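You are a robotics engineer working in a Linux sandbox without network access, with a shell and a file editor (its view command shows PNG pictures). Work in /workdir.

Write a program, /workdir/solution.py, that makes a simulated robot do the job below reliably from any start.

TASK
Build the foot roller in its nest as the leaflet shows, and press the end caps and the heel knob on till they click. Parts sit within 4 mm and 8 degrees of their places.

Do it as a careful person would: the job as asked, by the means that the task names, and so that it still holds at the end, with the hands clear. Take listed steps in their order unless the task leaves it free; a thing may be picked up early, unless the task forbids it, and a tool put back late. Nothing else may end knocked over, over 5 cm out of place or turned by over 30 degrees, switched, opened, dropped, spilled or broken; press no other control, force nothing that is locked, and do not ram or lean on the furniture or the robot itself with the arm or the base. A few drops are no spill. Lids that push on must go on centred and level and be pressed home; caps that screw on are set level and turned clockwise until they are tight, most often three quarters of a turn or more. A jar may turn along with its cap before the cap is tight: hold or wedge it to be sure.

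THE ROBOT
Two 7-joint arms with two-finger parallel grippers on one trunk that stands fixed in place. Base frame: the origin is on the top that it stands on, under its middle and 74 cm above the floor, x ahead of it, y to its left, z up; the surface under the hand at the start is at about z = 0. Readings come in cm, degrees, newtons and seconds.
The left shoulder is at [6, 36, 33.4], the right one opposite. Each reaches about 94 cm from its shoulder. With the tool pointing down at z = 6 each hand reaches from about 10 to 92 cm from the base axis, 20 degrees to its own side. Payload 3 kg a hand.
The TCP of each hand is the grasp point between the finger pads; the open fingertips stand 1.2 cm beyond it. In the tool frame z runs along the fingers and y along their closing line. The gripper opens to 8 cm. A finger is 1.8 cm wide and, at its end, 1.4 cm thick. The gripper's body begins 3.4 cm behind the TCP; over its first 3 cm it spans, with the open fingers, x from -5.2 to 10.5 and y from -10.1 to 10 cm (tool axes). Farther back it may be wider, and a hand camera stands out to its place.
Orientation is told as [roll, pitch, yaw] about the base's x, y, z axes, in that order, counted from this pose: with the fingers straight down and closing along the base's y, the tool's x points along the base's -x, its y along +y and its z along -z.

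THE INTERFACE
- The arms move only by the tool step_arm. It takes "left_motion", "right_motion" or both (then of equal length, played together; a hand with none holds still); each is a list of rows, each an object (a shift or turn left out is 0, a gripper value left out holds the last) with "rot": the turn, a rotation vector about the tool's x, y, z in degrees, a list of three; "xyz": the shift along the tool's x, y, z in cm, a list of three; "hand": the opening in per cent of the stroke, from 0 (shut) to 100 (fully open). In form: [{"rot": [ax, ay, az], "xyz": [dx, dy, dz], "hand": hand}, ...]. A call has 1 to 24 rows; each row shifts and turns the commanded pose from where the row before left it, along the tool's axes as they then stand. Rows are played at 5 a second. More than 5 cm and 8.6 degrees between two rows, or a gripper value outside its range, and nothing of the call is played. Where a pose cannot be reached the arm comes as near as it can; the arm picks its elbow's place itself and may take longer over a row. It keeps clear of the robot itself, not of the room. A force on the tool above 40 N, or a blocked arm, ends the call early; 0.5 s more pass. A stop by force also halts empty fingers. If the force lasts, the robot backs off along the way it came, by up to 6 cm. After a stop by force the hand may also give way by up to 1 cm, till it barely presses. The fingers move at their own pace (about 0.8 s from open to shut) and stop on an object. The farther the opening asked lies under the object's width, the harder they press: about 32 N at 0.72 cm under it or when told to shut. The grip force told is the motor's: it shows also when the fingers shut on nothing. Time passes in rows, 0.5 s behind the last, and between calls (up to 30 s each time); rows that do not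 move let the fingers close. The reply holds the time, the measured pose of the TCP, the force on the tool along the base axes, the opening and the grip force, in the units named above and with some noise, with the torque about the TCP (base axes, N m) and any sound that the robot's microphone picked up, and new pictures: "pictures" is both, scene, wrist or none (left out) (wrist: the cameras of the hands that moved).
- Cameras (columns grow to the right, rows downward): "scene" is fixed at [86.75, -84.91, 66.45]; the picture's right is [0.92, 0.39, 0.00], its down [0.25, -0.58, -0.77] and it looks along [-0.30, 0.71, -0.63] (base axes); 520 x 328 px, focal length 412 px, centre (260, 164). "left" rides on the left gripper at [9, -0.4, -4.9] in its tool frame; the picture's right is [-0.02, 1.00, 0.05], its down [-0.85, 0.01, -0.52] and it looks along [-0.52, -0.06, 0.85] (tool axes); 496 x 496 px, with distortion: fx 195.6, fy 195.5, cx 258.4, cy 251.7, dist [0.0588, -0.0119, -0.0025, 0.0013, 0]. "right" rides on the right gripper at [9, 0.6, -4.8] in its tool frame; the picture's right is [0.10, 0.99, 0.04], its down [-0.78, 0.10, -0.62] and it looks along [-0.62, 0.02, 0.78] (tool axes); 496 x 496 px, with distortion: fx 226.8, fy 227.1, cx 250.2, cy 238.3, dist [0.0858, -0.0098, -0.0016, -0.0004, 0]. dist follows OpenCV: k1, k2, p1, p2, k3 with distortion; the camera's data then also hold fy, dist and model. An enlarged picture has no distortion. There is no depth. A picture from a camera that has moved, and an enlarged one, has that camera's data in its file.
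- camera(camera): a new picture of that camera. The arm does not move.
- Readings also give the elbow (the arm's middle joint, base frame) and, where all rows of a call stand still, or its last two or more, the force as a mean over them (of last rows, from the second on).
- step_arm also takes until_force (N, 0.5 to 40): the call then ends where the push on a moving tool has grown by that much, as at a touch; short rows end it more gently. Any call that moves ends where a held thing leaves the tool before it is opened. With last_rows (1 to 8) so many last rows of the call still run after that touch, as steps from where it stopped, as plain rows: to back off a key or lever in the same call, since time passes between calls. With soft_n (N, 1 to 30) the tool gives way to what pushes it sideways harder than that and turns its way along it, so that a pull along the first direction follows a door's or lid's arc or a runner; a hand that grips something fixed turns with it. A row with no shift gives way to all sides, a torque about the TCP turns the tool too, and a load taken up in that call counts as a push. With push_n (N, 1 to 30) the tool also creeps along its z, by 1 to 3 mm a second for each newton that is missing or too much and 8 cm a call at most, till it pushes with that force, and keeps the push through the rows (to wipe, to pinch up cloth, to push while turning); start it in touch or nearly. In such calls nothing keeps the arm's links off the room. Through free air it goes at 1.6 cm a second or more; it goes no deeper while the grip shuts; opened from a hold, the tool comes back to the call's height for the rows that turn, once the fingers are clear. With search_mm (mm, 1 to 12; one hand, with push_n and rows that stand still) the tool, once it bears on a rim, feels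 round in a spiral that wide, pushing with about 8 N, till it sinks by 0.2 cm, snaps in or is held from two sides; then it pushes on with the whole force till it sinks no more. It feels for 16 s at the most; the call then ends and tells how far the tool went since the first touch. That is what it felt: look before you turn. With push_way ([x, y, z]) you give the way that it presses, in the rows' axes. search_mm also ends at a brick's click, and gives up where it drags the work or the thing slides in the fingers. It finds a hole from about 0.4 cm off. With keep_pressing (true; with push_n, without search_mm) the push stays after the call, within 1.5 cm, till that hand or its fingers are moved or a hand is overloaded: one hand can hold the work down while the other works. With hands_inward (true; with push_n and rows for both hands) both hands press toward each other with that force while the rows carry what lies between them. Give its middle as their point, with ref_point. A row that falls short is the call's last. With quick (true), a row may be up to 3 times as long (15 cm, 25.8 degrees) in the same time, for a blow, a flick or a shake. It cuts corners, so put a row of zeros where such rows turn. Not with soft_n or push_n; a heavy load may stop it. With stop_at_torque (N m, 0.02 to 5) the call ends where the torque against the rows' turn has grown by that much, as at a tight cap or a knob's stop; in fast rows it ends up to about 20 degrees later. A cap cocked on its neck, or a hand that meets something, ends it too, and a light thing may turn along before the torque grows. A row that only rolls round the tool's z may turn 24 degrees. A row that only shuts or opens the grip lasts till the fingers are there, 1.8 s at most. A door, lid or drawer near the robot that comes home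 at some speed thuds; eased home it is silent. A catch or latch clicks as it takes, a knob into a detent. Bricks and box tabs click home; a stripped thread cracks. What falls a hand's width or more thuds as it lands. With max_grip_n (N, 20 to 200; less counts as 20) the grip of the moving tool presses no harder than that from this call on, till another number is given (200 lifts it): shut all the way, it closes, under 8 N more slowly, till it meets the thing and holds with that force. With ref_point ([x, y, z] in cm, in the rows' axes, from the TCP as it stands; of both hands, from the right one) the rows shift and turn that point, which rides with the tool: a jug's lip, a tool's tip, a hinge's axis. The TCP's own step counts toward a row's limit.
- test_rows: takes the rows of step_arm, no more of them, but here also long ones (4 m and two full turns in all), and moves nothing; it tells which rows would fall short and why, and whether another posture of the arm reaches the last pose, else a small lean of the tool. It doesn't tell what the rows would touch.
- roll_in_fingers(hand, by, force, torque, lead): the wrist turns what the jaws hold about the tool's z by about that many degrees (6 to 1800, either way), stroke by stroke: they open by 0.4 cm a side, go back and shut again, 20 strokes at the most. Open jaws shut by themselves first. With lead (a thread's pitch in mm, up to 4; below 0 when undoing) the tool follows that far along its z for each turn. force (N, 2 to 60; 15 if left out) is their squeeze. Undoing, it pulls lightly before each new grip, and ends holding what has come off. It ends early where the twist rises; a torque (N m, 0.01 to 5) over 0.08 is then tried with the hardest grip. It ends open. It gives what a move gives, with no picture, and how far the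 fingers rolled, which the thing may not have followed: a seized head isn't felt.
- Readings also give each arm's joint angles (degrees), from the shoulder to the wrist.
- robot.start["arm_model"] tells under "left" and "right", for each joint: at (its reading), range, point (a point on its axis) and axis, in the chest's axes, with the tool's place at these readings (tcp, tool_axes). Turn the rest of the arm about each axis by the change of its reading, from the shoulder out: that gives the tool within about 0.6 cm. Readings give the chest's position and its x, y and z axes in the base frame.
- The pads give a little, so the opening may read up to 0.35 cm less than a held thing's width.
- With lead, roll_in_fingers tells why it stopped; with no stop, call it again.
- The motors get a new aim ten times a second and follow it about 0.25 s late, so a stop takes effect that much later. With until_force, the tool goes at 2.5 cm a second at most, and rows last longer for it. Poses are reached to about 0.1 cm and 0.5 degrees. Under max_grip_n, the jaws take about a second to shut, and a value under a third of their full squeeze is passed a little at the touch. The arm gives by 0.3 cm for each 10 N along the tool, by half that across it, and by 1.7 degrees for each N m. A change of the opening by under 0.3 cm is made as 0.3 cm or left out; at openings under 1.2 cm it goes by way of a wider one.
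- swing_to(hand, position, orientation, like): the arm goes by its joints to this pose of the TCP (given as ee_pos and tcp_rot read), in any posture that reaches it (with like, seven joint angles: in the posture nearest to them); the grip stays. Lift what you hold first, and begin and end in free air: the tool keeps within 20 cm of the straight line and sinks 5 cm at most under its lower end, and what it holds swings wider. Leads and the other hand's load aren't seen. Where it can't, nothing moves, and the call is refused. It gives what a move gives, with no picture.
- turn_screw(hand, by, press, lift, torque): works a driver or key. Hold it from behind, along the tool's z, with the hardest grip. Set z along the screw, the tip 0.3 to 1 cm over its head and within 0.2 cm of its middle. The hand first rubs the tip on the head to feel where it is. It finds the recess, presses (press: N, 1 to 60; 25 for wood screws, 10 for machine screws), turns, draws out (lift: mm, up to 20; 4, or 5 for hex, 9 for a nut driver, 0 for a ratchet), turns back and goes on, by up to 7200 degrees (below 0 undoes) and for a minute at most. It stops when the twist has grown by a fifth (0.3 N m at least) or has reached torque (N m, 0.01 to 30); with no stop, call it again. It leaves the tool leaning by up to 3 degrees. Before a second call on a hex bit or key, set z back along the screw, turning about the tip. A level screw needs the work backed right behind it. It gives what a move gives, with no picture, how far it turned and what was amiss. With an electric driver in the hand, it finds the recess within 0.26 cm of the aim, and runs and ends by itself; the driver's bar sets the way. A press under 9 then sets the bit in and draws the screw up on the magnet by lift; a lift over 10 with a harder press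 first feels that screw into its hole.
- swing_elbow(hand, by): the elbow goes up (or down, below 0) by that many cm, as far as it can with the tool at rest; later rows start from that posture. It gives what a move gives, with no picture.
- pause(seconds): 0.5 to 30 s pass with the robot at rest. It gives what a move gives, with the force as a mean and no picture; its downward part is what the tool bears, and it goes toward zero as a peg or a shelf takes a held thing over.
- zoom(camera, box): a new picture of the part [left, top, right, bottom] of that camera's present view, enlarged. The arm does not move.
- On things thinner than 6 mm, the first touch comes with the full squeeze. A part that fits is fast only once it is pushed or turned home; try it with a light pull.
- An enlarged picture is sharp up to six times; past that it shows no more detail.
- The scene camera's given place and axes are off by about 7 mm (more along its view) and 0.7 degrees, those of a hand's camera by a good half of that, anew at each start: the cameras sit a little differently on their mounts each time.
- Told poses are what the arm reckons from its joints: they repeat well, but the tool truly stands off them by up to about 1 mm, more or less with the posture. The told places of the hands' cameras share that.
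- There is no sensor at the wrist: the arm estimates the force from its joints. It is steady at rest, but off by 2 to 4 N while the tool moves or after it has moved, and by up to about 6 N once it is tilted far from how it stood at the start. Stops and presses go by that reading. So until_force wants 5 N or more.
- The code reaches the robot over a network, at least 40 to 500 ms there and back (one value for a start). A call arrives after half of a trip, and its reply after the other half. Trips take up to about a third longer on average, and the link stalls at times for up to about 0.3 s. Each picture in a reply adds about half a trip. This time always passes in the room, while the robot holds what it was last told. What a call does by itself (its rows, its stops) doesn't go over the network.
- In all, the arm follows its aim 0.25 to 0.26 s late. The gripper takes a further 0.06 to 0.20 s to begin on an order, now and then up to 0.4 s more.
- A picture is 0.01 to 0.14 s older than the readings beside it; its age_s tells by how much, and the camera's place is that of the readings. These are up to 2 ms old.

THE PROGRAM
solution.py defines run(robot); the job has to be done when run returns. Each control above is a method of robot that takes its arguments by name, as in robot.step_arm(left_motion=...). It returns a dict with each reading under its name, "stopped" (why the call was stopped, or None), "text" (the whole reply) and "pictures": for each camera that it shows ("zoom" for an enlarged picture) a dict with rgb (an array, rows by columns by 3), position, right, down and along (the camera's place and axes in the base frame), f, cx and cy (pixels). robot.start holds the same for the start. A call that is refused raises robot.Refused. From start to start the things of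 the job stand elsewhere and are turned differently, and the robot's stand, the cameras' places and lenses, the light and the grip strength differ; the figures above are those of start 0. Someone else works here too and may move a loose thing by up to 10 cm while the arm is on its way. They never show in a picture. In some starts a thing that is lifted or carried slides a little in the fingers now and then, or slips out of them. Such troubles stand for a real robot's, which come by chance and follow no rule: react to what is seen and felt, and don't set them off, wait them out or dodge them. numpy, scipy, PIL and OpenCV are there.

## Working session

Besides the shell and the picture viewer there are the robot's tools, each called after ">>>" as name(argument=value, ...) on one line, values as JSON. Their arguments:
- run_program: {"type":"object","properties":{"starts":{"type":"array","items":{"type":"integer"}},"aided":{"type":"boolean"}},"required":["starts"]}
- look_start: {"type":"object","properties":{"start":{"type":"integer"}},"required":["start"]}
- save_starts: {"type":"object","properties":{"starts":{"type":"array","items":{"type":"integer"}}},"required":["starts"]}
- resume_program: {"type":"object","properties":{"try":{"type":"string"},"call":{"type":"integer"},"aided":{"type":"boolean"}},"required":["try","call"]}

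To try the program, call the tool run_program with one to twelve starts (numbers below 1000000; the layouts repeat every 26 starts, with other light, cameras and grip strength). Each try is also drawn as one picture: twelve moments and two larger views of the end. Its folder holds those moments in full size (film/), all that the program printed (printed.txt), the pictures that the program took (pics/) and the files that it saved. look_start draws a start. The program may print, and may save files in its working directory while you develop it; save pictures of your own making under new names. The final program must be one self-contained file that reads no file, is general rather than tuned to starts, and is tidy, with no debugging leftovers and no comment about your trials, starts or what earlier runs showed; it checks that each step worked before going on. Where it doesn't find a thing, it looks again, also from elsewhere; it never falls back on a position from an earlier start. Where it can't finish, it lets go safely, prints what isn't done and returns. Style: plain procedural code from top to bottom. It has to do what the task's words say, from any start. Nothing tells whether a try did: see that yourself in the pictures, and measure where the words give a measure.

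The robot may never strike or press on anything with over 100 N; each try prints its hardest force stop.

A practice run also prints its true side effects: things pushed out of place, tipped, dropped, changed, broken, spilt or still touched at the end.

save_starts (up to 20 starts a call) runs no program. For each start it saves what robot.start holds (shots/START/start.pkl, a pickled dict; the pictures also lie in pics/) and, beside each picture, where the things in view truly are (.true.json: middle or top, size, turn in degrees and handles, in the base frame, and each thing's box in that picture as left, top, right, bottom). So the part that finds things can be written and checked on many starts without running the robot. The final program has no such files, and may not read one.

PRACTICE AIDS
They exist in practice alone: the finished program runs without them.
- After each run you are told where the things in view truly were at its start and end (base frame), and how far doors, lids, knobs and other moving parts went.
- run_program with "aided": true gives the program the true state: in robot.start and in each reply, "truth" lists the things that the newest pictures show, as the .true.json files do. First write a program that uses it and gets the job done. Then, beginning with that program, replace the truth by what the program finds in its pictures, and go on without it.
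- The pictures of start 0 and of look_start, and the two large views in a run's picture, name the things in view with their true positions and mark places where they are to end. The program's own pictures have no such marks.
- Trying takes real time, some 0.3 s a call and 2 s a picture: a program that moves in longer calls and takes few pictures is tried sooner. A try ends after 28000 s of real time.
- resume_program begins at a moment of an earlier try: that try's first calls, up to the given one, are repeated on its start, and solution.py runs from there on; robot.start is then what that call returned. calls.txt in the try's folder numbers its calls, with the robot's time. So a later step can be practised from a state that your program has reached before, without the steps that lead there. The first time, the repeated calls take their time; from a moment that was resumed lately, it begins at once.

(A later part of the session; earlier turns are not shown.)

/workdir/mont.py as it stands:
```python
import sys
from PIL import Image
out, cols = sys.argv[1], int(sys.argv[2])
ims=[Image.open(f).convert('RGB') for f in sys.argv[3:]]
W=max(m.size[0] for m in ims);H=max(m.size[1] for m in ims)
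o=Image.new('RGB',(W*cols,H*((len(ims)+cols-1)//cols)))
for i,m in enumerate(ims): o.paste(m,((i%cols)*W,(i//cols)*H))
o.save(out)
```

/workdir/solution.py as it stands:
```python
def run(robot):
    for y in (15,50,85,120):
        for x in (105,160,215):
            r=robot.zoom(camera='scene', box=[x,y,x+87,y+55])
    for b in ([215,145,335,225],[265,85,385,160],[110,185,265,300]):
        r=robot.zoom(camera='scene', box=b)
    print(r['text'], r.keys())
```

>>> run_program(starts=[5], aided=true)

```text
start 5: the program ran to its end; ended at 3 s after 15 calls; force stops 0; side effects: none; picture: runs/003_start5/film.png
truly, at the start (base frame, cm): ribbed brown roller middle [62.5, -38.6, 1.7], turned 4.0 degrees; fluted teal roller middle [69.9, -49.2, 1.8], turned -176.0 degrees; fluted teal roller middle [56.6, -44.6, 1.8], turned -176.0 degrees; ribbed brown roller middle [56.2, -39.1, 1.8], turned -176.0 degrees; roller axle middle [51.3, -0.5, 1.3], turned -176.0 degrees; fluted teal roller middle [63.3, -49.7, 1.7], turned 4.0 degrees; ribbed brown roller middle [62.9, -44.1, 1.7], turned 4.0 degrees; ribbed brown roller middle [50.1, -45.1, 1.8], turned -176.0 degrees; fluted teal roller middle [56.8, -48.9, 1.7], turned 6.0 degrees; roller axle middle [47.6, -0.8, 1.3], turned -176.0 degrees; ribbed brown roller middle [69.3, -43.7, 1.7], turned 4.0 degrees; fluted teal roller middle [50.5, -50.6, 1.8], turned 0.0 degrees; fluted teal roller middle [68.9, -38.1, 1.7], turned 4.0 degrees; ribbed brown roller middle [49.6, -39.5, 1.7], turned 4.0 degrees; roller axle middle [43.9, -1.0, 1.3], turned 4.0 degrees; axle end cap middle [65.0, 16.1, 1.1], turned -178.0 degrees
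truly, at the end (base frame, cm): ribbed brown roller middle [62.5, -38.6, 1.7], turned 4.0 degrees; fluted teal roller middle [69.9, -49.2, 1.8], turned -176.0 degrees; fluted teal roller middle [56.6, -44.6, 1.8], turned -176.0 degrees; ribbed brown roller middle [56.2, -39.1, 1.8], turned -176.0 degrees; roller axle middle [51.3, -0.5, 1.3], turned -176.0 degrees; fluted teal roller middle [63.3, -49.7, 1.7], turned 4.0 degrees; ribbed brown roller middle [62.9, -44.1, 1.7], turned 4.0 degrees; ribbed brown roller middle [50.1, -45.1, 1.8], turned -176.0 degrees; fluted teal roller middle [56.8, -48.9, 1.7], turned 6.0 degrees; roller axle middle [47.6, -0.8, 1.3], turned -176.0 degrees; ribbed brown roller middle [69.3, -43.7, 1.7], turned 4.0 degrees; fluted teal roller middle [50.5, -50.6, 1.8], turned 0.0 degrees; fluted teal roller middle [68.9, -38.1, 1.7], turned 4.0 degrees; ribbed brown roller middle [49.6, -39.5, 1.7], turned 4.0 degrees; roller axle middle [43.9, -1.0, 1.3], turned 4.0 degrees; axle end cap middle [65.0, 16.1, 1.1], turned -178.0 degrees
2.85 times; it has an f, cx and cy of its own dict_keys(['stopped', 'text', '2.85 times; it has an f, cx and cy of its own', 'truth', 'pictures'])
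```

```bash
cd /workdir && d=$(ls -d runs/* | tail -1); cat $d/printed.txt; python3 mont.py v/a.png 3 $d/pics/*zoom.png
```

```text
2.85 times; it has an f, cx and cy of its own dict_keys(['stopped', 'text', '2.85 times; it has an f, cx and cy of its own', 'truth', 'pictures'])
```

View /workdir/v/a.png

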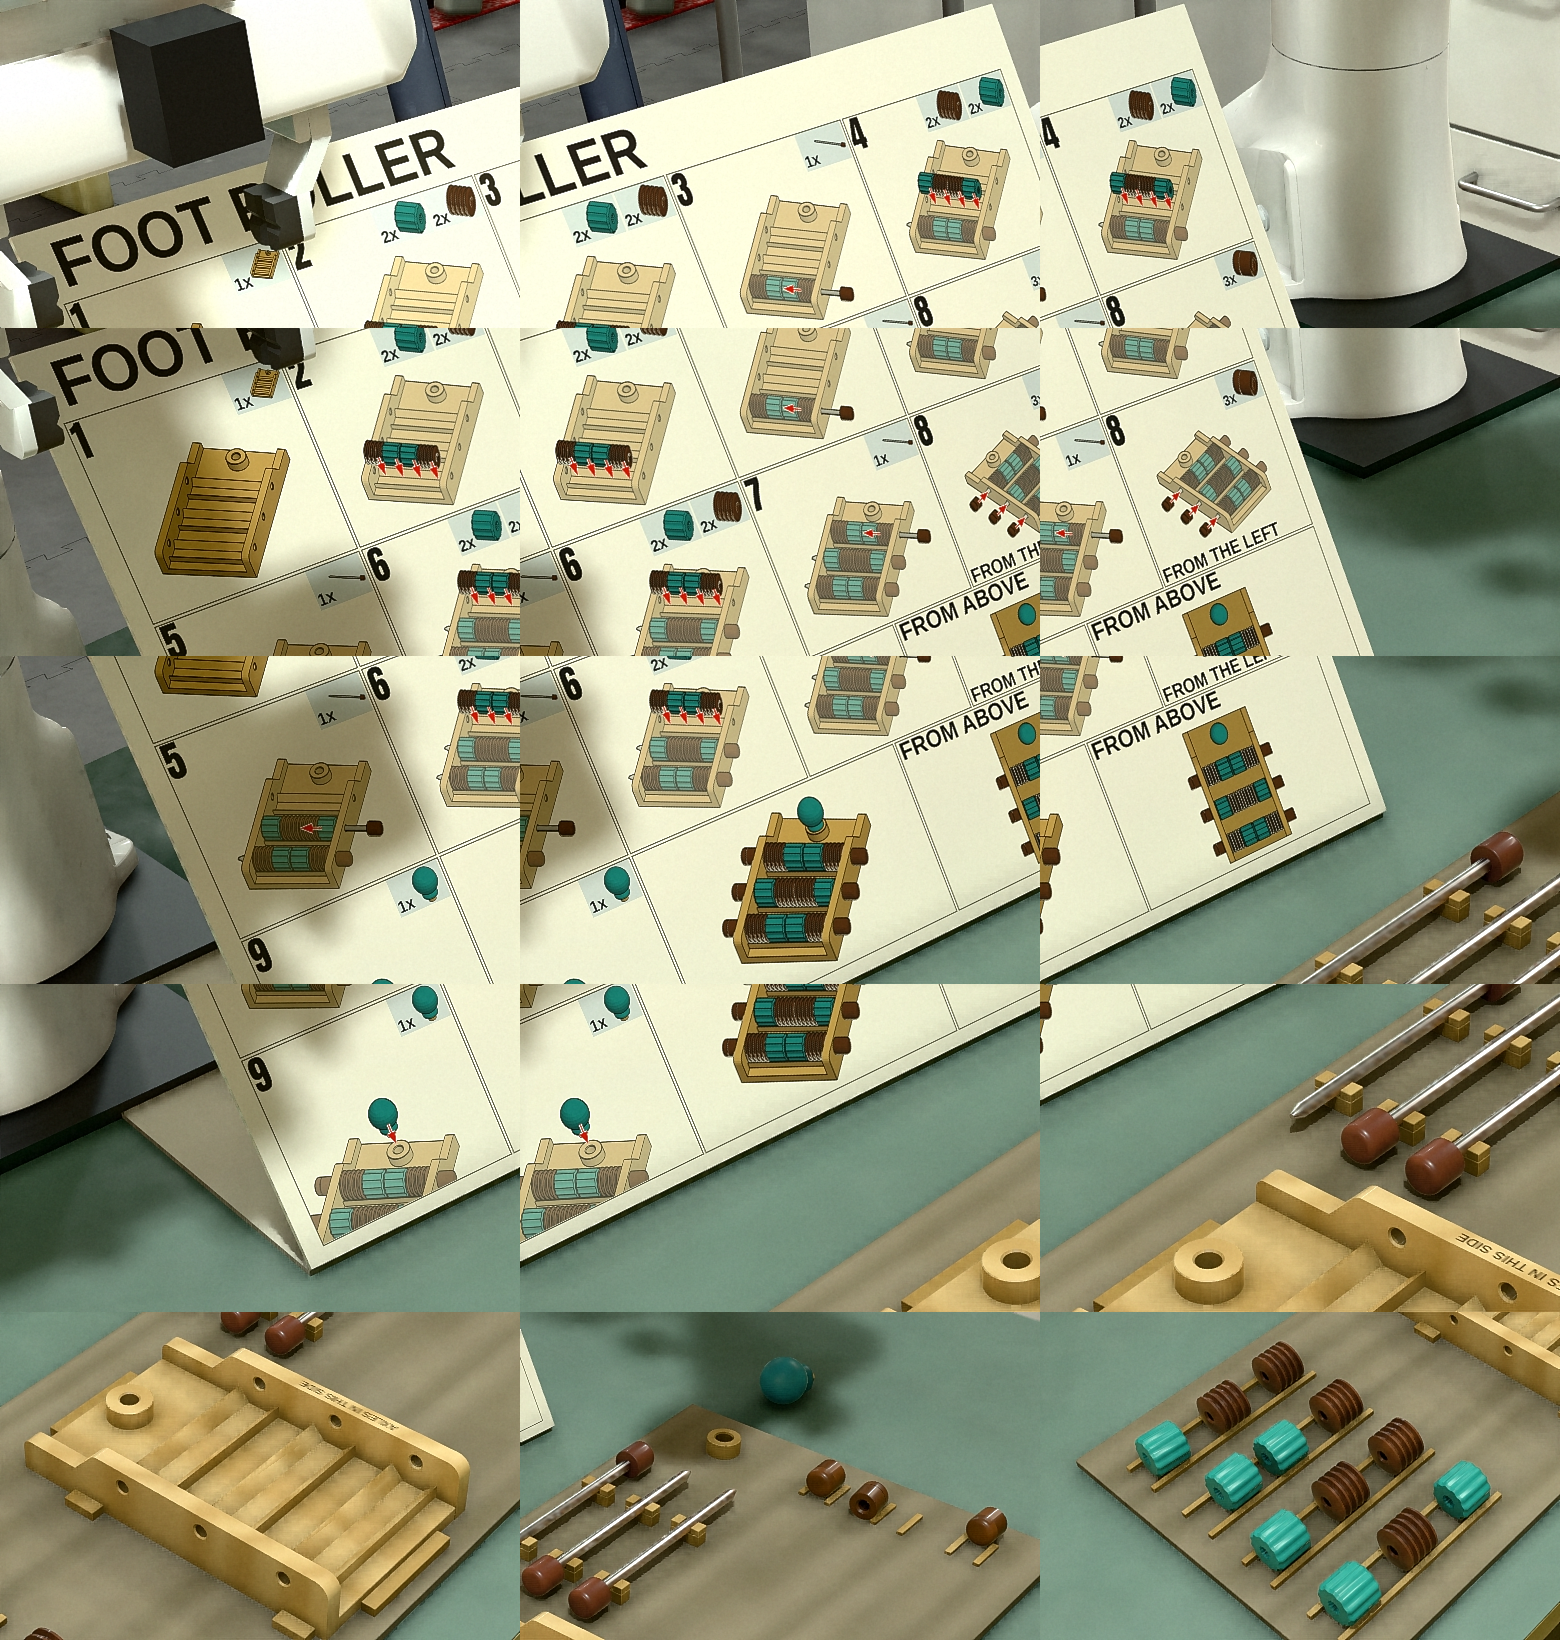

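>>> save_starts(starts=[26,27,28,31,52,53,57])

```text
shots/26: start.pkl, pics/000_scene.true.json, pics/000_right.true.json, pics/000_left.true.json
shots/27: start.pkl, pics/000_scene.true.json, pics/000_right.true.json, pics/000_left.true.json
shots/28: start.pkl, pics/000_scene.true.json, pics/000_right.true.json, pics/000_left.true.json
shots/31: start.pkl, pics/000_scene.true.json, pics/000_right.true.json, pics/000_left.true.json
shots/52: start.pkl, pics/000_scene.true.json, pics/000_right.true.json, pics/000_left.true.json
shots/53: start.pkl, pics/000_scene.true.json, pics/000_right.true.json, pics/000_left.true.json
shots/57: start.pkl, pics/000_scene.true.json, pics/000_right.true.json, pics/000_left.true.json
```

```bash
cd /workdir && python3 mont.py v/a.png 3 shots/{0,26,52,1,27,53,5,31,57}/pics/000_scene.png; python3 -c "
import pickle, json, numpy as np
for i in list(range(13))+[26,27,28,31,52,53,57]:
    seen={}
    for c in ['scene','left','right']:
        for t in json.load(open(f'shots/{i}/pics/000_{c}.true.json'))['things']:
            seen[(t['name'],tuple(t['centre']))]=t
    T=list(seen.values())
    R=np.array([t['centre'] for t in T if t['name'].endswith('roller')])
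    A=[t for t in T if t['name']=='roller axle']; C=[t for t in T if 'cap' in t['name']]
    dR=np.hypot(R[:,0]-6,R[:,1]+36); dL=np.hypot(R[:,0]-6,R[:,1]-36)
    print(i,len(T),set(t['name'] for t in T)-{'roller axle','axle end cap','ribbed brown roller','fluted teal roller'},'rollers',R.mean(0).round(1),'dR',dR.min().round(),dR.max().round(),'dL',dL.min().round(),dL.max().round(),'z',R[:,2].min(),R[:,2].max(),'tilts',sorted(set(t['tilt'] for t in T)),'size',A[0]['size'][2],[t['size'] for t in T if t['name'].endswith('roller')][0],'cap',C[0]['centre'],C[0]['yaw'],[a['yaw'] for a in A])
"
```

```text
0 16 set() rollers [ 58.8 -41.6   2.5] dR 43.0 64.0 dL 84.0 104.0 z 2.5 2.5 tilts [90] size 17.3 [3.4, 3.3, 2.8] cap [67.0, 18.0, 1.9] 2.0 [-178.0, -178.0, -178.0]
1 16 set() rollers [ 58.1 -47.8   2. ] dR 43.0 64.0 dL 89.0 109.0 z 2.0 2.0 tilts [90, 92] size 17.2 [3.4, 3.3, 2.8] cap [66.7, 10.8, 1.3] -179.0 [-179.0, -179.0, 165.0]
2 16 set() rollers [ 73.2 -15.8   2.4] dR 59.0 81.0 dL 78.0 91.0 z 2.4 2.4 tilts [90] size 17.1 [3.3, 3.3, 2.8] cap [31.0, 25.7, 1.7] 55.0 [-125.0, -125.0, -125.0]
3 16 set() rollers [ 67.2 -26.    2.2] dR 50.0 74.0 dL 81.0 94.0 z 2.2 2.2 tilts [90, 92] size 17.8 [3.5, 3.4, 2.9] cap [34.9, 26.5, 1.5] 41.0 [-139.0, -139.0, -154.0]
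4 16 set() rollers [ 66.6 -32.    2.2] dR 49.0 73.0 dL 84.0 99.0 z 2.2 2.2 tilts [90] size 18.3 [3.6, 3.5, 3.0] cap [42.4, 26.6, 1.5] 32.0 [-148.0, -148.0, -148.0]
5 16 set() rollers [ 59.7 -44.3   1.7] dR 44.0 65.0 dL 87.0 106.0 z 1.7 1.8 tilts [90] size 17.0 [3.3, 3.2, 2.8] cap [65.0, 16.1, 1.1] -178.0 [-176.0, -176.0, 4.0]
6 16 set() rollers [ 53.7 -44.7   2.2] dR 38.0 60.0 dL 83.0 104.0 z 2.2 2.2 tilts [90] size 18.2 [3.5, 3.5, 3.0] cap [66.5, 17.0, 1.5] -2.0 [178.0, 178.0, 178.0]
7 16 set() rollers [ 27.9 -18.7   1.7] dR 22.0 36.0 dL 47.0 71.0 z 1.7 1.7 tilts [90] size 17.8 [3.5, 3.4, 2.9] cap [78.6, 19.9, 1.0] -40.0 [136.0, 136.0, 136.0]
8 16 set() rollers [ 61.4 -47.4   1.9] dR 45.0 68.0 dL 90.0 110.0 z 1.9 1.9 tilts [90] size 17.6 [3.4, 3.4, 2.9] cap [67.3, 13.6, 1.3] 4.0 [-176.0, -176.0, -176.0]
9 16 set() rollers [ 25.4 -18.5   2.1] dR 20.0 35.0 dL 46.0 69.0 z 2.1 2.1 tilts [90] size 18.2 [3.6, 3.5, 3.0] cap [83.1, 6.5, 1.4] -57.0 [123.0, 123.0, 123.0]
10 16 set() rollers [ 71.6 -21.8   1.8] dR 55.0 79.0 dL 81.0 94.0 z 1.7 1.8 tilts [90] size 18.1 [3.5, 3.4, 2.9] cap [29.8, 24.8, 1.1] -129.0 [-129.0, -129.0, 51.0]
11 16 set() rollers [ 35.4 -18.    1.8] dR 27.0 44.0 dL 50.0 73.0 z 1.8 1.8 tilts [90] size 17.3 [3.4, 3.3, 2.8] cap [82.3, 21.9, 1.1] -41.0 [140.0, 140.0, 140.0]
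12 16 set() rollers [ 67.3 -24.9   2.5] dR 51.0 74.0 dL 79.0 94.0 z 2.5 2.5 tilts [90, 91, 92] size 18.1 [3.5, 3.4, 2.9] cap [37.8, 30.0, 1.8] 36.0 [-142.0, -142.0, -154.0]
26 16 set() rollers [ 58.8 -41.6   2.5] dR 43.0 64.0 dL 84.0 104.0 z 2.5 2.5 tilts [90] size 17.3 [3.4, 3.3, 2.8] cap [67.0, 18.0, 1.9] 2.0 [-178.0, -178.0, -178.0]
27 16 set() rollers [ 58.1 -47.8   2. ] dR 43.0 64.0 dL 89.0 109.0 z 2.0 2.0 tilts [90, 92] size 17.2 [3.4, 3.3, 2.8] cap [66.7, 10.8, 1.3] -179.0 [-179.0, -179.0, 165.0]
28 16 set() rollers [ 73.2 -15.8   2.4] dR 59.0 81.0 dL 78.0 91.0 z 2.4 2.4 tilts [90] size 17.1 [3.3, 3.3, 2.8] cap [31.0, 25.7, 1.7] 55.0 [-125.0, -125.0, -125.0]
31 16 set() rollers [ 59.7 -44.2   1.7] dR 44.0 65.0 dL 87.0 106.0 z 1.7 1.8 tilts [90] size 17.0 [3.3, 3.2, 2.8] cap [65.0, 16.1, 1.1] -178.0 [-176.0, -176.0, 4.0]
52 16 set() rollers [ 58.8 -41.6   2.5] dR 43.0 64.0 dL 84.0 104.0 z 2.5 2.5 tilts [90] size 17.3 [3.4, 3.3, 2.8] cap [67.0, 18.0, 1.9] 2.0 [-178.0, -178.0, -178.0]
53 16 set() rollers [ 58.1 -47.8   2. ] dR 43.0 64.0 dL 89.0 109.0 z 2.0 2.0 tilts [90, 92] size 17.2 [3.4, 3.3, 2.8] cap [66.7, 10.8, 1.3] -179.0 [-179.0, -179.0, 165.0]
57 16 set() rollers [ 59.7 -44.3   1.7] dR 44.0 65.0 dL 87.0 106.0 z 1.7 1.8 tilts [90] size 17.0 [3.3, 3.2, 2.8] cap [65.0, 16.1, 1.1] -178.0 [-176.0, -176.0, 4.0]
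```

View /workdir/v/a.png

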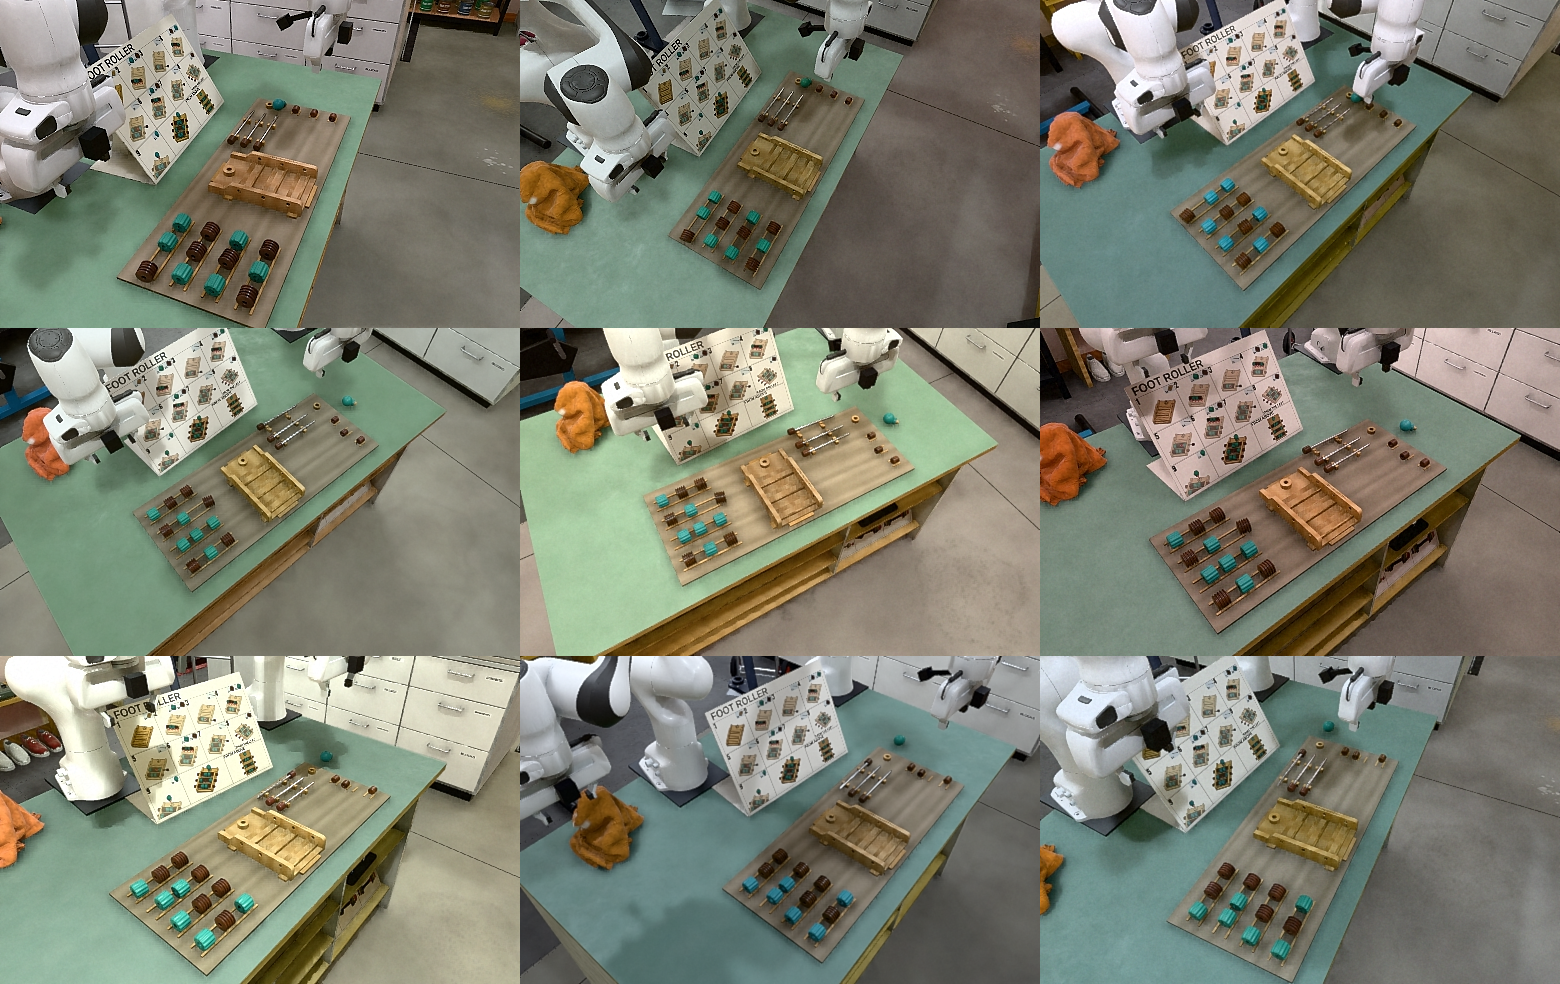

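```bash
cd /workdir && mkdir -p dev && cat > dev/base.py <<'E'
import numpy as np, pickle, time
from scipy.spatial.transform import Rotation as Rot
R0=np.diag([-1.,1.,-1.])
S={}
def rz(a): return Rot.from_euler('z',a,degrees=True).as_matrix()
def ry(a): return Rot.from_euler('y',a,degrees=True).as_matrix()
def rx(a): return Rot.from_euler('x',a,degrees=True).as_matrix()
def upd(r):
    S.update({k:v for k,v in r.items() if k!='pictures'}); return r
def pose(h):
    return np.array(S[h+'_ee_pos']), Rot.from_euler('xyz',S[h+'_tcp_rot'],degrees=True).as_matrix()@R0
def rows_to(p0,Ra,p1,Rb,step=4.5,turn=8.,hand=None):
    rv=Rot.from_matrix(Ra.T@Rb).as_rotvec()
    n=max(1,int(np.ceil(max(np.linalg.norm(p1-p0)/step,np.degrees(np.linalg.norm(rv))/turn))))
    rows=[]
    for i in range(n):
        R=Ra@Rot.from_rotvec(rv*i/n).as_matrix()
        row={'xyz':(R.T@(p1-p0)/n).tolist(),'rot':np.degrees(rv/n).tolist()}
        if hand is not None: row['hand']=hand
        rows.append(row)
    return rows
def move(robot,h,p,R=None,step=4.5,turn=8.,hand=None,verbose=False,**kw):
    p0,Ra=pose(h)
    if R is None: R=Ra
    rows=rows_to(p0,Ra,np.array(p,float),R,step,turn,hand)
    for i in range(0,len(rows),24):
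        r=upd(robot.step_arm(**{h+'_motion':rows[i:i+24]},**kw))
        if r['stopped']: print('STOPPED',r['stopped']); break
    p1,R1=pose(h)
    e=np.linalg.norm(p1-p); a=np.degrees(Rot.from_matrix(R1.T@R).magnitude())
    if verbose or e>0.2 or a>1: print('move',h,np.round(p,2),'err',(p1-p).round(2),round(a,2),'F',S[h+'_wrist_force'],'q',S[h+'_joint angles'],'t',S['t'])
    return r
def grip(robot,h,w,**kw):
    return upd(robot.step_arm(**{h+'_motion':[{'hand':float(np.clip(w/8*100,0,100))}]},**kw))
def project(cam,P):
    d=np.atleast_2d(P)-cam['position']
    z=d@cam['along'];x=d@cam['right']/z;y=d@cam['down']/z
    if 'dist' in cam:
        k1,k2,p1,p2,k3=cam['dist'];r2=x*x+y*y;g=1+k1*r2+k2*r2**2+k3*r2**3
        x,y=x*g+2*p1*x*y+p2*(r2+2*x*x),y*g+p1*(r2+2*y*y)+2*p2*x*y
    return np.c_[cam['f']*x+cam['cx'],cam.get('fy',cam['f'])*y+cam['cy']]
def board_from_truth(T):
    A=[t for t in T if t['name']=='roller axle']
    C=[t for t in T if 'cap' in t['name']][0]
    Rm=np.mean([t['centre'] for t in T if t['name'].endswith(' roller')],0)
    a=min(A,key=lambda t:np.linalg.norm(np.array(t['centre'])-C['centre']))
    R=rz(a['yaw'])
    if R[:,1]@(np.array(a['centre'])-Rm)<0: R=rz(a['yaw']+180)
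    s=a['size'][2]/17.6
    o=np.array(a['centre'])+R@np.array([5.5,-19,-1.35])*s
    return o,R,s
SHOTS=[]
def shot(robot,h,box=None,tag=''):
    r=robot.zoom(camera=h,box=[int(v) for v in box]) if box is not None else robot.camera(camera=h)
    pic=dict(list(r['pictures'].values())[0]); pic['tag']=tag; pic['cam']=h; pic['box']=box; pic['truth']=r.get('truth')
    if h!='scene': pic['pose']=pose(h); pic['q']=S[h+'_joint angles']; pic['w']=S[h+'_grip_width']
    SHOTS.append(pic); return pic
def dump(robot):
    pickle.dump({'shots':SHOTS,'start':dict(robot.start)},open('shots.pkl','wb'))
E
cat > dev/e1.py <<'E'
def run(robot):
    upd(robot.start)
    o,B,s=board_from_truth(robot.start['truth']); print(o,s)
    t0=time.time()
    def W(*p): return o+B@np.array(p,float)
    h='left'
    for p,yaw,tilt in [((8,0,20),0,0),((6,0,14),0,-25),((0,2,12),-90,0),((0,-2,12),90,0),((0,-8,16),-90,-25),((-3,19,12),0,0),((5,33,12),0,0),((15,33,8),0,0),((8,34,7),90,0),((8,32,7),-90,0)]:
        move(robot,h,W(*p),B@rz(yaw)@R0@ry(-tilt),verbose=True)
        shot(robot,h,[0,0,496,496]); 
        shot(robot,h,[124,60,372,308])
        print(time.time()-t0)
    dump(robot)
E
cat dev/base.py dev/e1.py > solution.py
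```

```text
(no output)
```

>>> run_program(starts=[1], aided=true)

```text
start 1: the program ran to its end; ended at 28 s after 30 calls; force stops 0; side effects: none; picture: runs/005_start1/film.png
truly, at the start (base frame, cm): ribbed brown roller middle [67.9, -53.5, 2.0], turned 1.0 degrees; fluted teal roller middle [67.9, -47.9, 2.0], turned 0.0 degrees; fluted teal roller middle [61.5, -52.4, 2.0], turned 5.0 degrees; ribbed brown roller middle [67.7, -42.3, 2.0], turned 1.0 degrees; roller axle middle [52.0, -3.5, 1.5], turned -179.0 degrees; fluted teal roller middle [55.0, -48.2, 2.0], turned -179.0 degrees; ribbed brown roller middle [54.9, -39.6, 2.0], turned 168.0 degrees; ribbed brown roller middle [55.1, -53.8, 2.0], turned -179.0 degrees; fluted teal roller middle [61.3, -48.1, 2.0], turned 1.0 degrees; roller axle middle [48.3, -3.6, 1.5], turned -179.0 degrees; ribbed brown roller middle [48.4, -48.3, 2.0], turned -179.0 degrees; fluted teal roller middle [48.5, -53.9, 2.0], turned -179.0 degrees; fluted teal roller middle [61.2, -42.5, 2.0], turned 1.0 degrees; ribbed brown roller middle [48.1, -42.7, 2.0], turned 1.0 degrees; roller axle middle [42.4, -2.9, 1.0], turned 165.0 degrees; axle end cap middle [66.7, 10.8, 1.3], turned -179.0 degrees
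truly, at the end (base frame, cm): ribbed brown roller middle [67.9, -53.5, 2.0], turned 1.0 degrees; fluted teal roller middle [67.9, -47.9, 2.0], turned 0.0 degrees; fluted teal roller middle [61.5, -52.4, 2.0], turned 5.0 degrees; ribbed brown roller middle [67.7, -42.3, 2.0], turned 1.0 degrees; roller axle middle [52.0, -3.5, 1.5], turned -179.0 degrees; fluted teal roller middle [55.0, -48.2, 2.0], turned -179.0 degrees; ribbed brown roller middle [54.9, -39.6, 2.0], turned 168.0 degrees; ribbed brown roller middle [55.1, -53.8, 2.0], turned -179.0 degrees; fluted teal roller middle [61.3, -48.1, 2.0], turned 1.0 degrees; roller axle middle [48.3, -3.6, 1.5], turned -179.0 degrees; ribbed brown roller middle [48.4, -48.3, 2.0], turned -179.0 degrees; fluted teal roller middle [48.5, -53.9, 2.0], turned -179.0 degrees; fluted teal roller middle [61.2, -42.5, 2.0], turned 1.0 degrees; ribbed brown roller middle [48.1, -42.7, 2.0], turned 1.0 degrees; roller axle middle [42.4, -2.9, 1.0], turned 165.0 degrees; axle end cap middle [66.7, 10.8, 1.3], turned -179.0 degrees
[ 57.69824082 -21.97154711   0.18068182] 0.9772727272727272
move left [ 65.7  -21.83  20.18] err [-1.2   2.75  0.84] 0.24 F [-0.1, -1.0, -0.4] q [41.7, 68.5, 5.5, 27.2, -5.1, 84.1, 45.3] t 2.5
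3.677532911300659
move left [ 63.7  -21.87  14.18] err [0.68 2.79 6.68] 24.8 F [-0.6, -0.3, -1.9] q [42.0, 67.1, 3.9, 29.9, -3.3, 82.9, 45.0] t 4.0
5.719508647918701
move left [ 57.66 -19.97  12.18] err [ 0.09  0.15 -0.  ] 0.3 F [1.1, -1.0, 0.4] q [37.3, 54.5, 15.2, 67.4, -14.2, 60.2, -35.5] t 7.5
9.733890056610107
move left [ 57.73 -23.97  12.18] err [-0.07 -0.04  0.06] 0.22 F [0.8, 0.2, -0.4] q [31.3, 68.7, 38.6, 49.4, -37.8, 71.4, -207.7] t 13.2
15.031733751296997
move left [ 57.84 -29.97  16.18] err [-0.13  3.69 -2.35] 108.87 F [2.2, -0.6, 0.0] q [52.7, 73.4, 3.2, 29.6, -18.2, 77.3, -141.6] t 16.9
19.107104063034058
move left [54.37 -3.03 12.18] err [ 1.49 -9.84  0.7 ] 67.84 F [0.2, -1.1, -0.2] q [-8.2, 74.8, 76.6, 92.4, -82.9, 73.6, -209.0] t 20.7
23.26456570625305
move left [62.12 11.11 12.18] err [ -6.2  -23.86   0.7 ] 67.93 F [1.2, -0.2, -0.3] q [-9.5, 80.7, 81.8, 92.3, -88.7, 78.8, -208.6] t 22.0
25.175158500671387
move left [72.12 11.29  8.18] err [-16.2  -24.05   4.7 ] 67.94 F [1.1, -0.2, -0.2] q [-9.5, 80.7, 81.8, 92.3, -88.7, 78.8, -208.6] t 23.4
27.05537748336792
move left [65.1  12.16  7.18] err [-0.01  0.05  0.07] 0.37 F [1.3, -1.0, -0.6] q [-38.2, 83.0, 78.5, 101.0, -85.0, 77.4, -207.7] t 26.0
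29.840219974517822
move left [65.14 10.16  7.18] err [0.04 2.02 0.08] 178.4 F [0.3, 0.2, 0.1] q [-38.9, 88.4, 82.3, 100.8, -89.9, 82.2, -208.8] t 27.3
31.669436931610107
```

```bash
cd /workdir && d=$(ls -d runs/* | tail -1); cat $d/printed.txt; ls $d; cat $d/pics/002_zoom.json;  cat $d/pics/003_zoom.json; python3 mont.py v/a.png 4 $(ls $d/pics/*zoom.png | head -12); python3 mont.py v/b.png 4 $(ls $d/pics/*zoom.png | tail -8)
```

```text
[ 57.69824082 -21.97154711   0.18068182] 0.9772727272727272
move left [ 65.7  -21.83  20.18] err [-1.2   2.75  0.84] 0.24 F [-0.1, -1.0, -0.4] q [41.7, 68.5, 5.5, 27.2, -5.1, 84.1, 45.3] t 2.5
3.677532911300659
move left [ 63.7  -21.87  14.18] err [0.68 2.79 6.68] 24.8 F [-0.6, -0.3, -1.9] q [42.0, 67.1, 3.9, 29.9, -3.3, 82.9, 45.0] t 4.0
5.719508647918701
move left [ 57.66 -19.97  12.18] err [ 0.09  0.15 -0.  ] 0.3 F [1.1, -1.0, 0.4] q [37.3, 54.5, 15.2, 67.4, -14.2, 60.2, -35.5] t 7.5
9.733890056610107
move left [ 57.73 -23.97  12.18] err [-0.07 -0.04  0.06] 0.22 F [0.8, 0.2, -0.4] q [31.3, 68.7, 38.6, 49.4, -37.8, 71.4, -207.7] t 13.2
15.031733751296997
move left [ 57.84 -29.97  16.18] err [-0.13  3.69 -2.35] 108.87 F [2.2, -0.6, 0.0] q [52.7, 73.4, 3.2, 29.6, -18.2, 77.3, -141.6] t 16.9
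19.107104063034058
move left [54.37 -3.03 12.18] err [ 1.49 -9.84  0.7 ] 67.84 F [0.2, -1.1, -0.2] q [-8.2, 74.8, 76.6, 92.4, -82.9, 73.6, -209.0] t 20.7
23.26456570625305
move left [62.12 11.11 12.18] err [ -6.2  -23.86   0.7 ] 67.93 F [1.2, -0.2, -0.3] q [-9.5, 80.7, 81.8, 92.3, -88.7, 78.8, -208.6] t 22.0
25.175158500671387
move left [72.12 11.29  8.18] err [-16.2  -24.05   4.7 ] 67.94 F [1.1, -0.2, -0.2] q [-9.5, 80.7, 81.8, 92.3, -88.7, 78.8, -208.6] t 23.4
27.05537748336792
move left [65.1  12.16  7.18] err [-0.01  0.05  0.07] 0.37 F [1.3, -1.0, -0.6] q [-38.2, 83.0, 78.5, 101.0, -85.0, 77.4, -207.7] t 26.0
29.840219974517822
move left [65.14 10.16  7.18] err [0.04 2.02 0.08] 178.4 F [0.3, 0.2, 0.1] q [-38.9, 88.4, 82.3, 100.8, -89.9, 82.2, -208.8] t 27.3
31.669436931610107
calls.txt
film
film.png
pics
printed.txt
shots.pkl
solution.py
{"position": [55.18, -18.81, 25.96], "right": [-0.0403, 0.9963, -0.076], "down": [0.8075, 0.0772, 0.5848], "along": [0.5885, -0.0377, -0.8076], "f": 236.2, "cx": 242.6, "cy": 250.3, "age_s": 0.041}{"position": [55.19, -18.81, 25.97], "right": [-0.0404, 0.9963, -0.0762], "down": [0.8073, 0.0774, 0.585], "along": [0.5886, -0.0378, -0.8075], "f": 450.2, "cx": 236.3, "cy": 376.9, "age_s": 0.026}
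```

View /workdir/v/a.png

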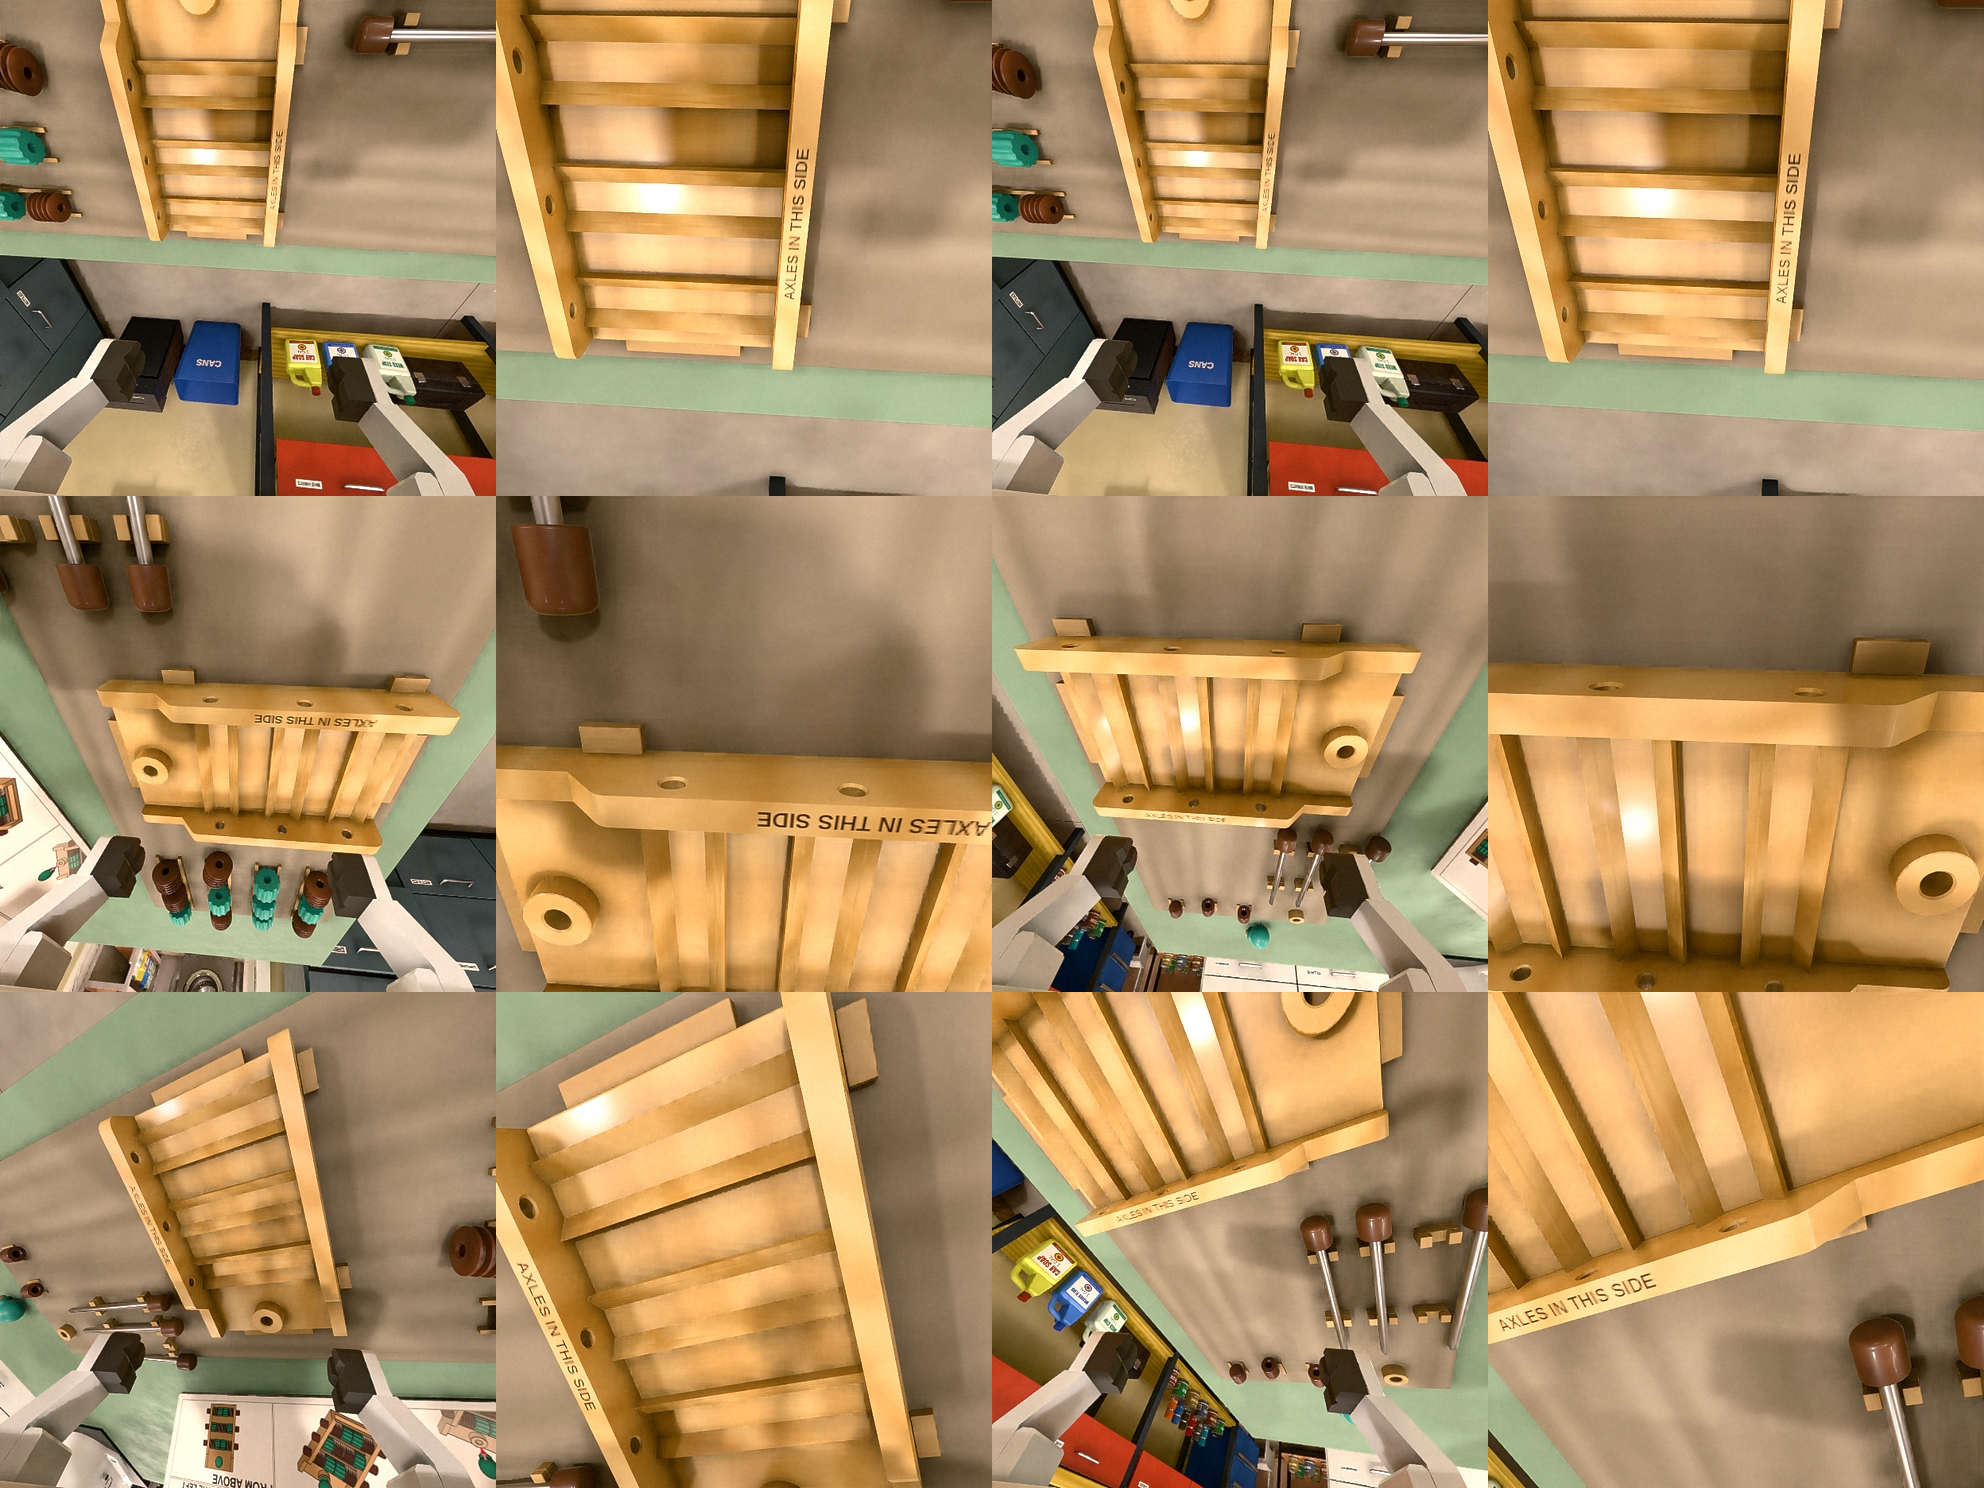

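View /workdir/v/b.png

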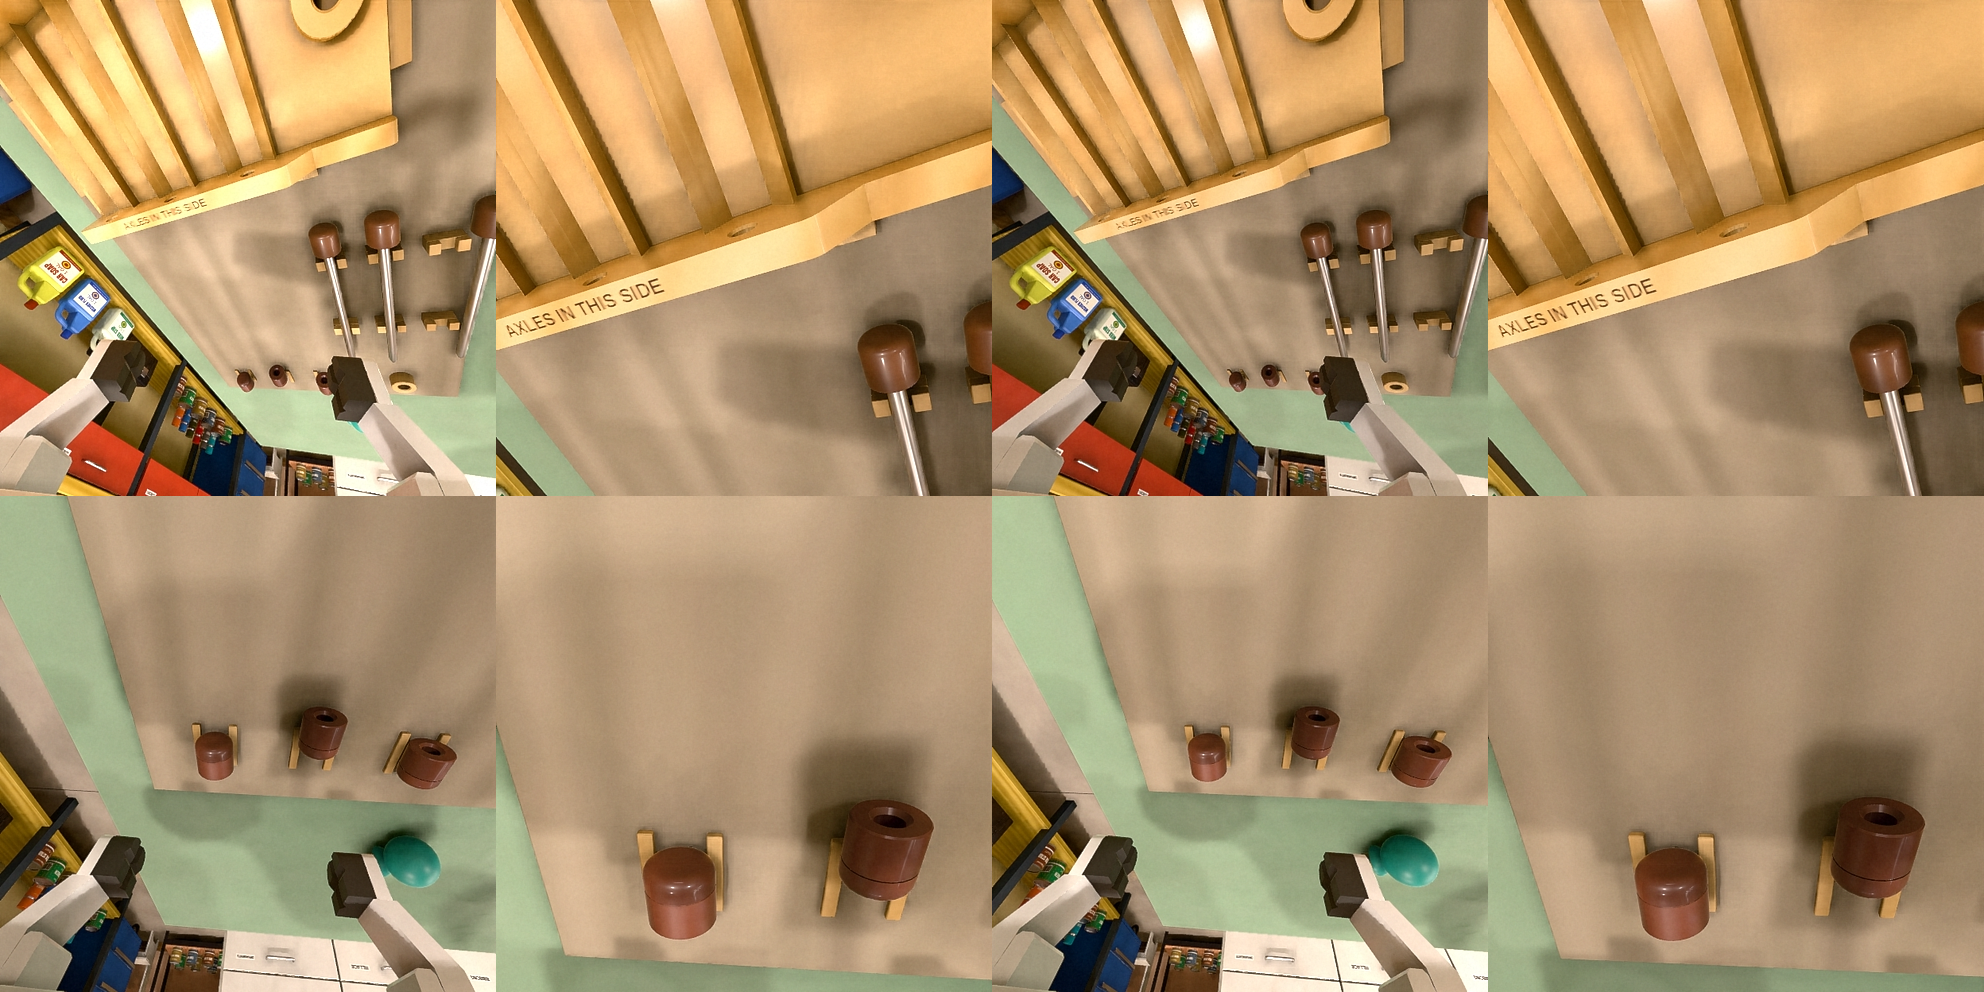

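```bash
cd /workdir && cat > dev/e2.py <<'E'
def run(robot):
    upd(robot.start)
    o,B,s=board_from_truth(robot.start['truth'])
    def W(*p): return o+B@np.array(p,float)
    cam=robot.start['pictures']['scene']
    for h,sg in (('left',1),('right',-1)):
        p,R=pose(h)
        move(robot,h,[p[0],p[1],45])
        move(robot,h,[42,sg*42,50])
    shot(robot,'scene',tag='full')
    def z(pts,tag):
        uv=project(cam,np.array([W(*p) for p in pts]))
        b=np.r_[uv.min(0),uv.max(0)].clip(0,[520,328,520,328])
        try: shot(robot,'scene',b,tag)
        except Exception as e: print(tag,e)
    z([(-24,-16,0),(-24,20,0),(-36,-16,26),(-36,20,26)],'leaflet')
    z([(-24,-5,0),(-24,20,0),(-28,-5,9),(-28,20,9)],'leaflet2')
    z([(-20,27,0),(12,27,0),(-20,44,3),(12,42,3)],'caps')
    z([(-18,8,0),(-2,8,0),(-18,30,3),(-2,30,3)],'axles')
    z([(-14,-9,0),(14,-9,0),(-14,9,5),(14,9,5)],'frame')
    z([(-14,-36,0),(14,-36,0),(-14,-15,4),(14,-15,4)],'rollers')
    dump(robot)
E
cat dev/base.py dev/e2.py > solution.py
```

```text
(no output)
```

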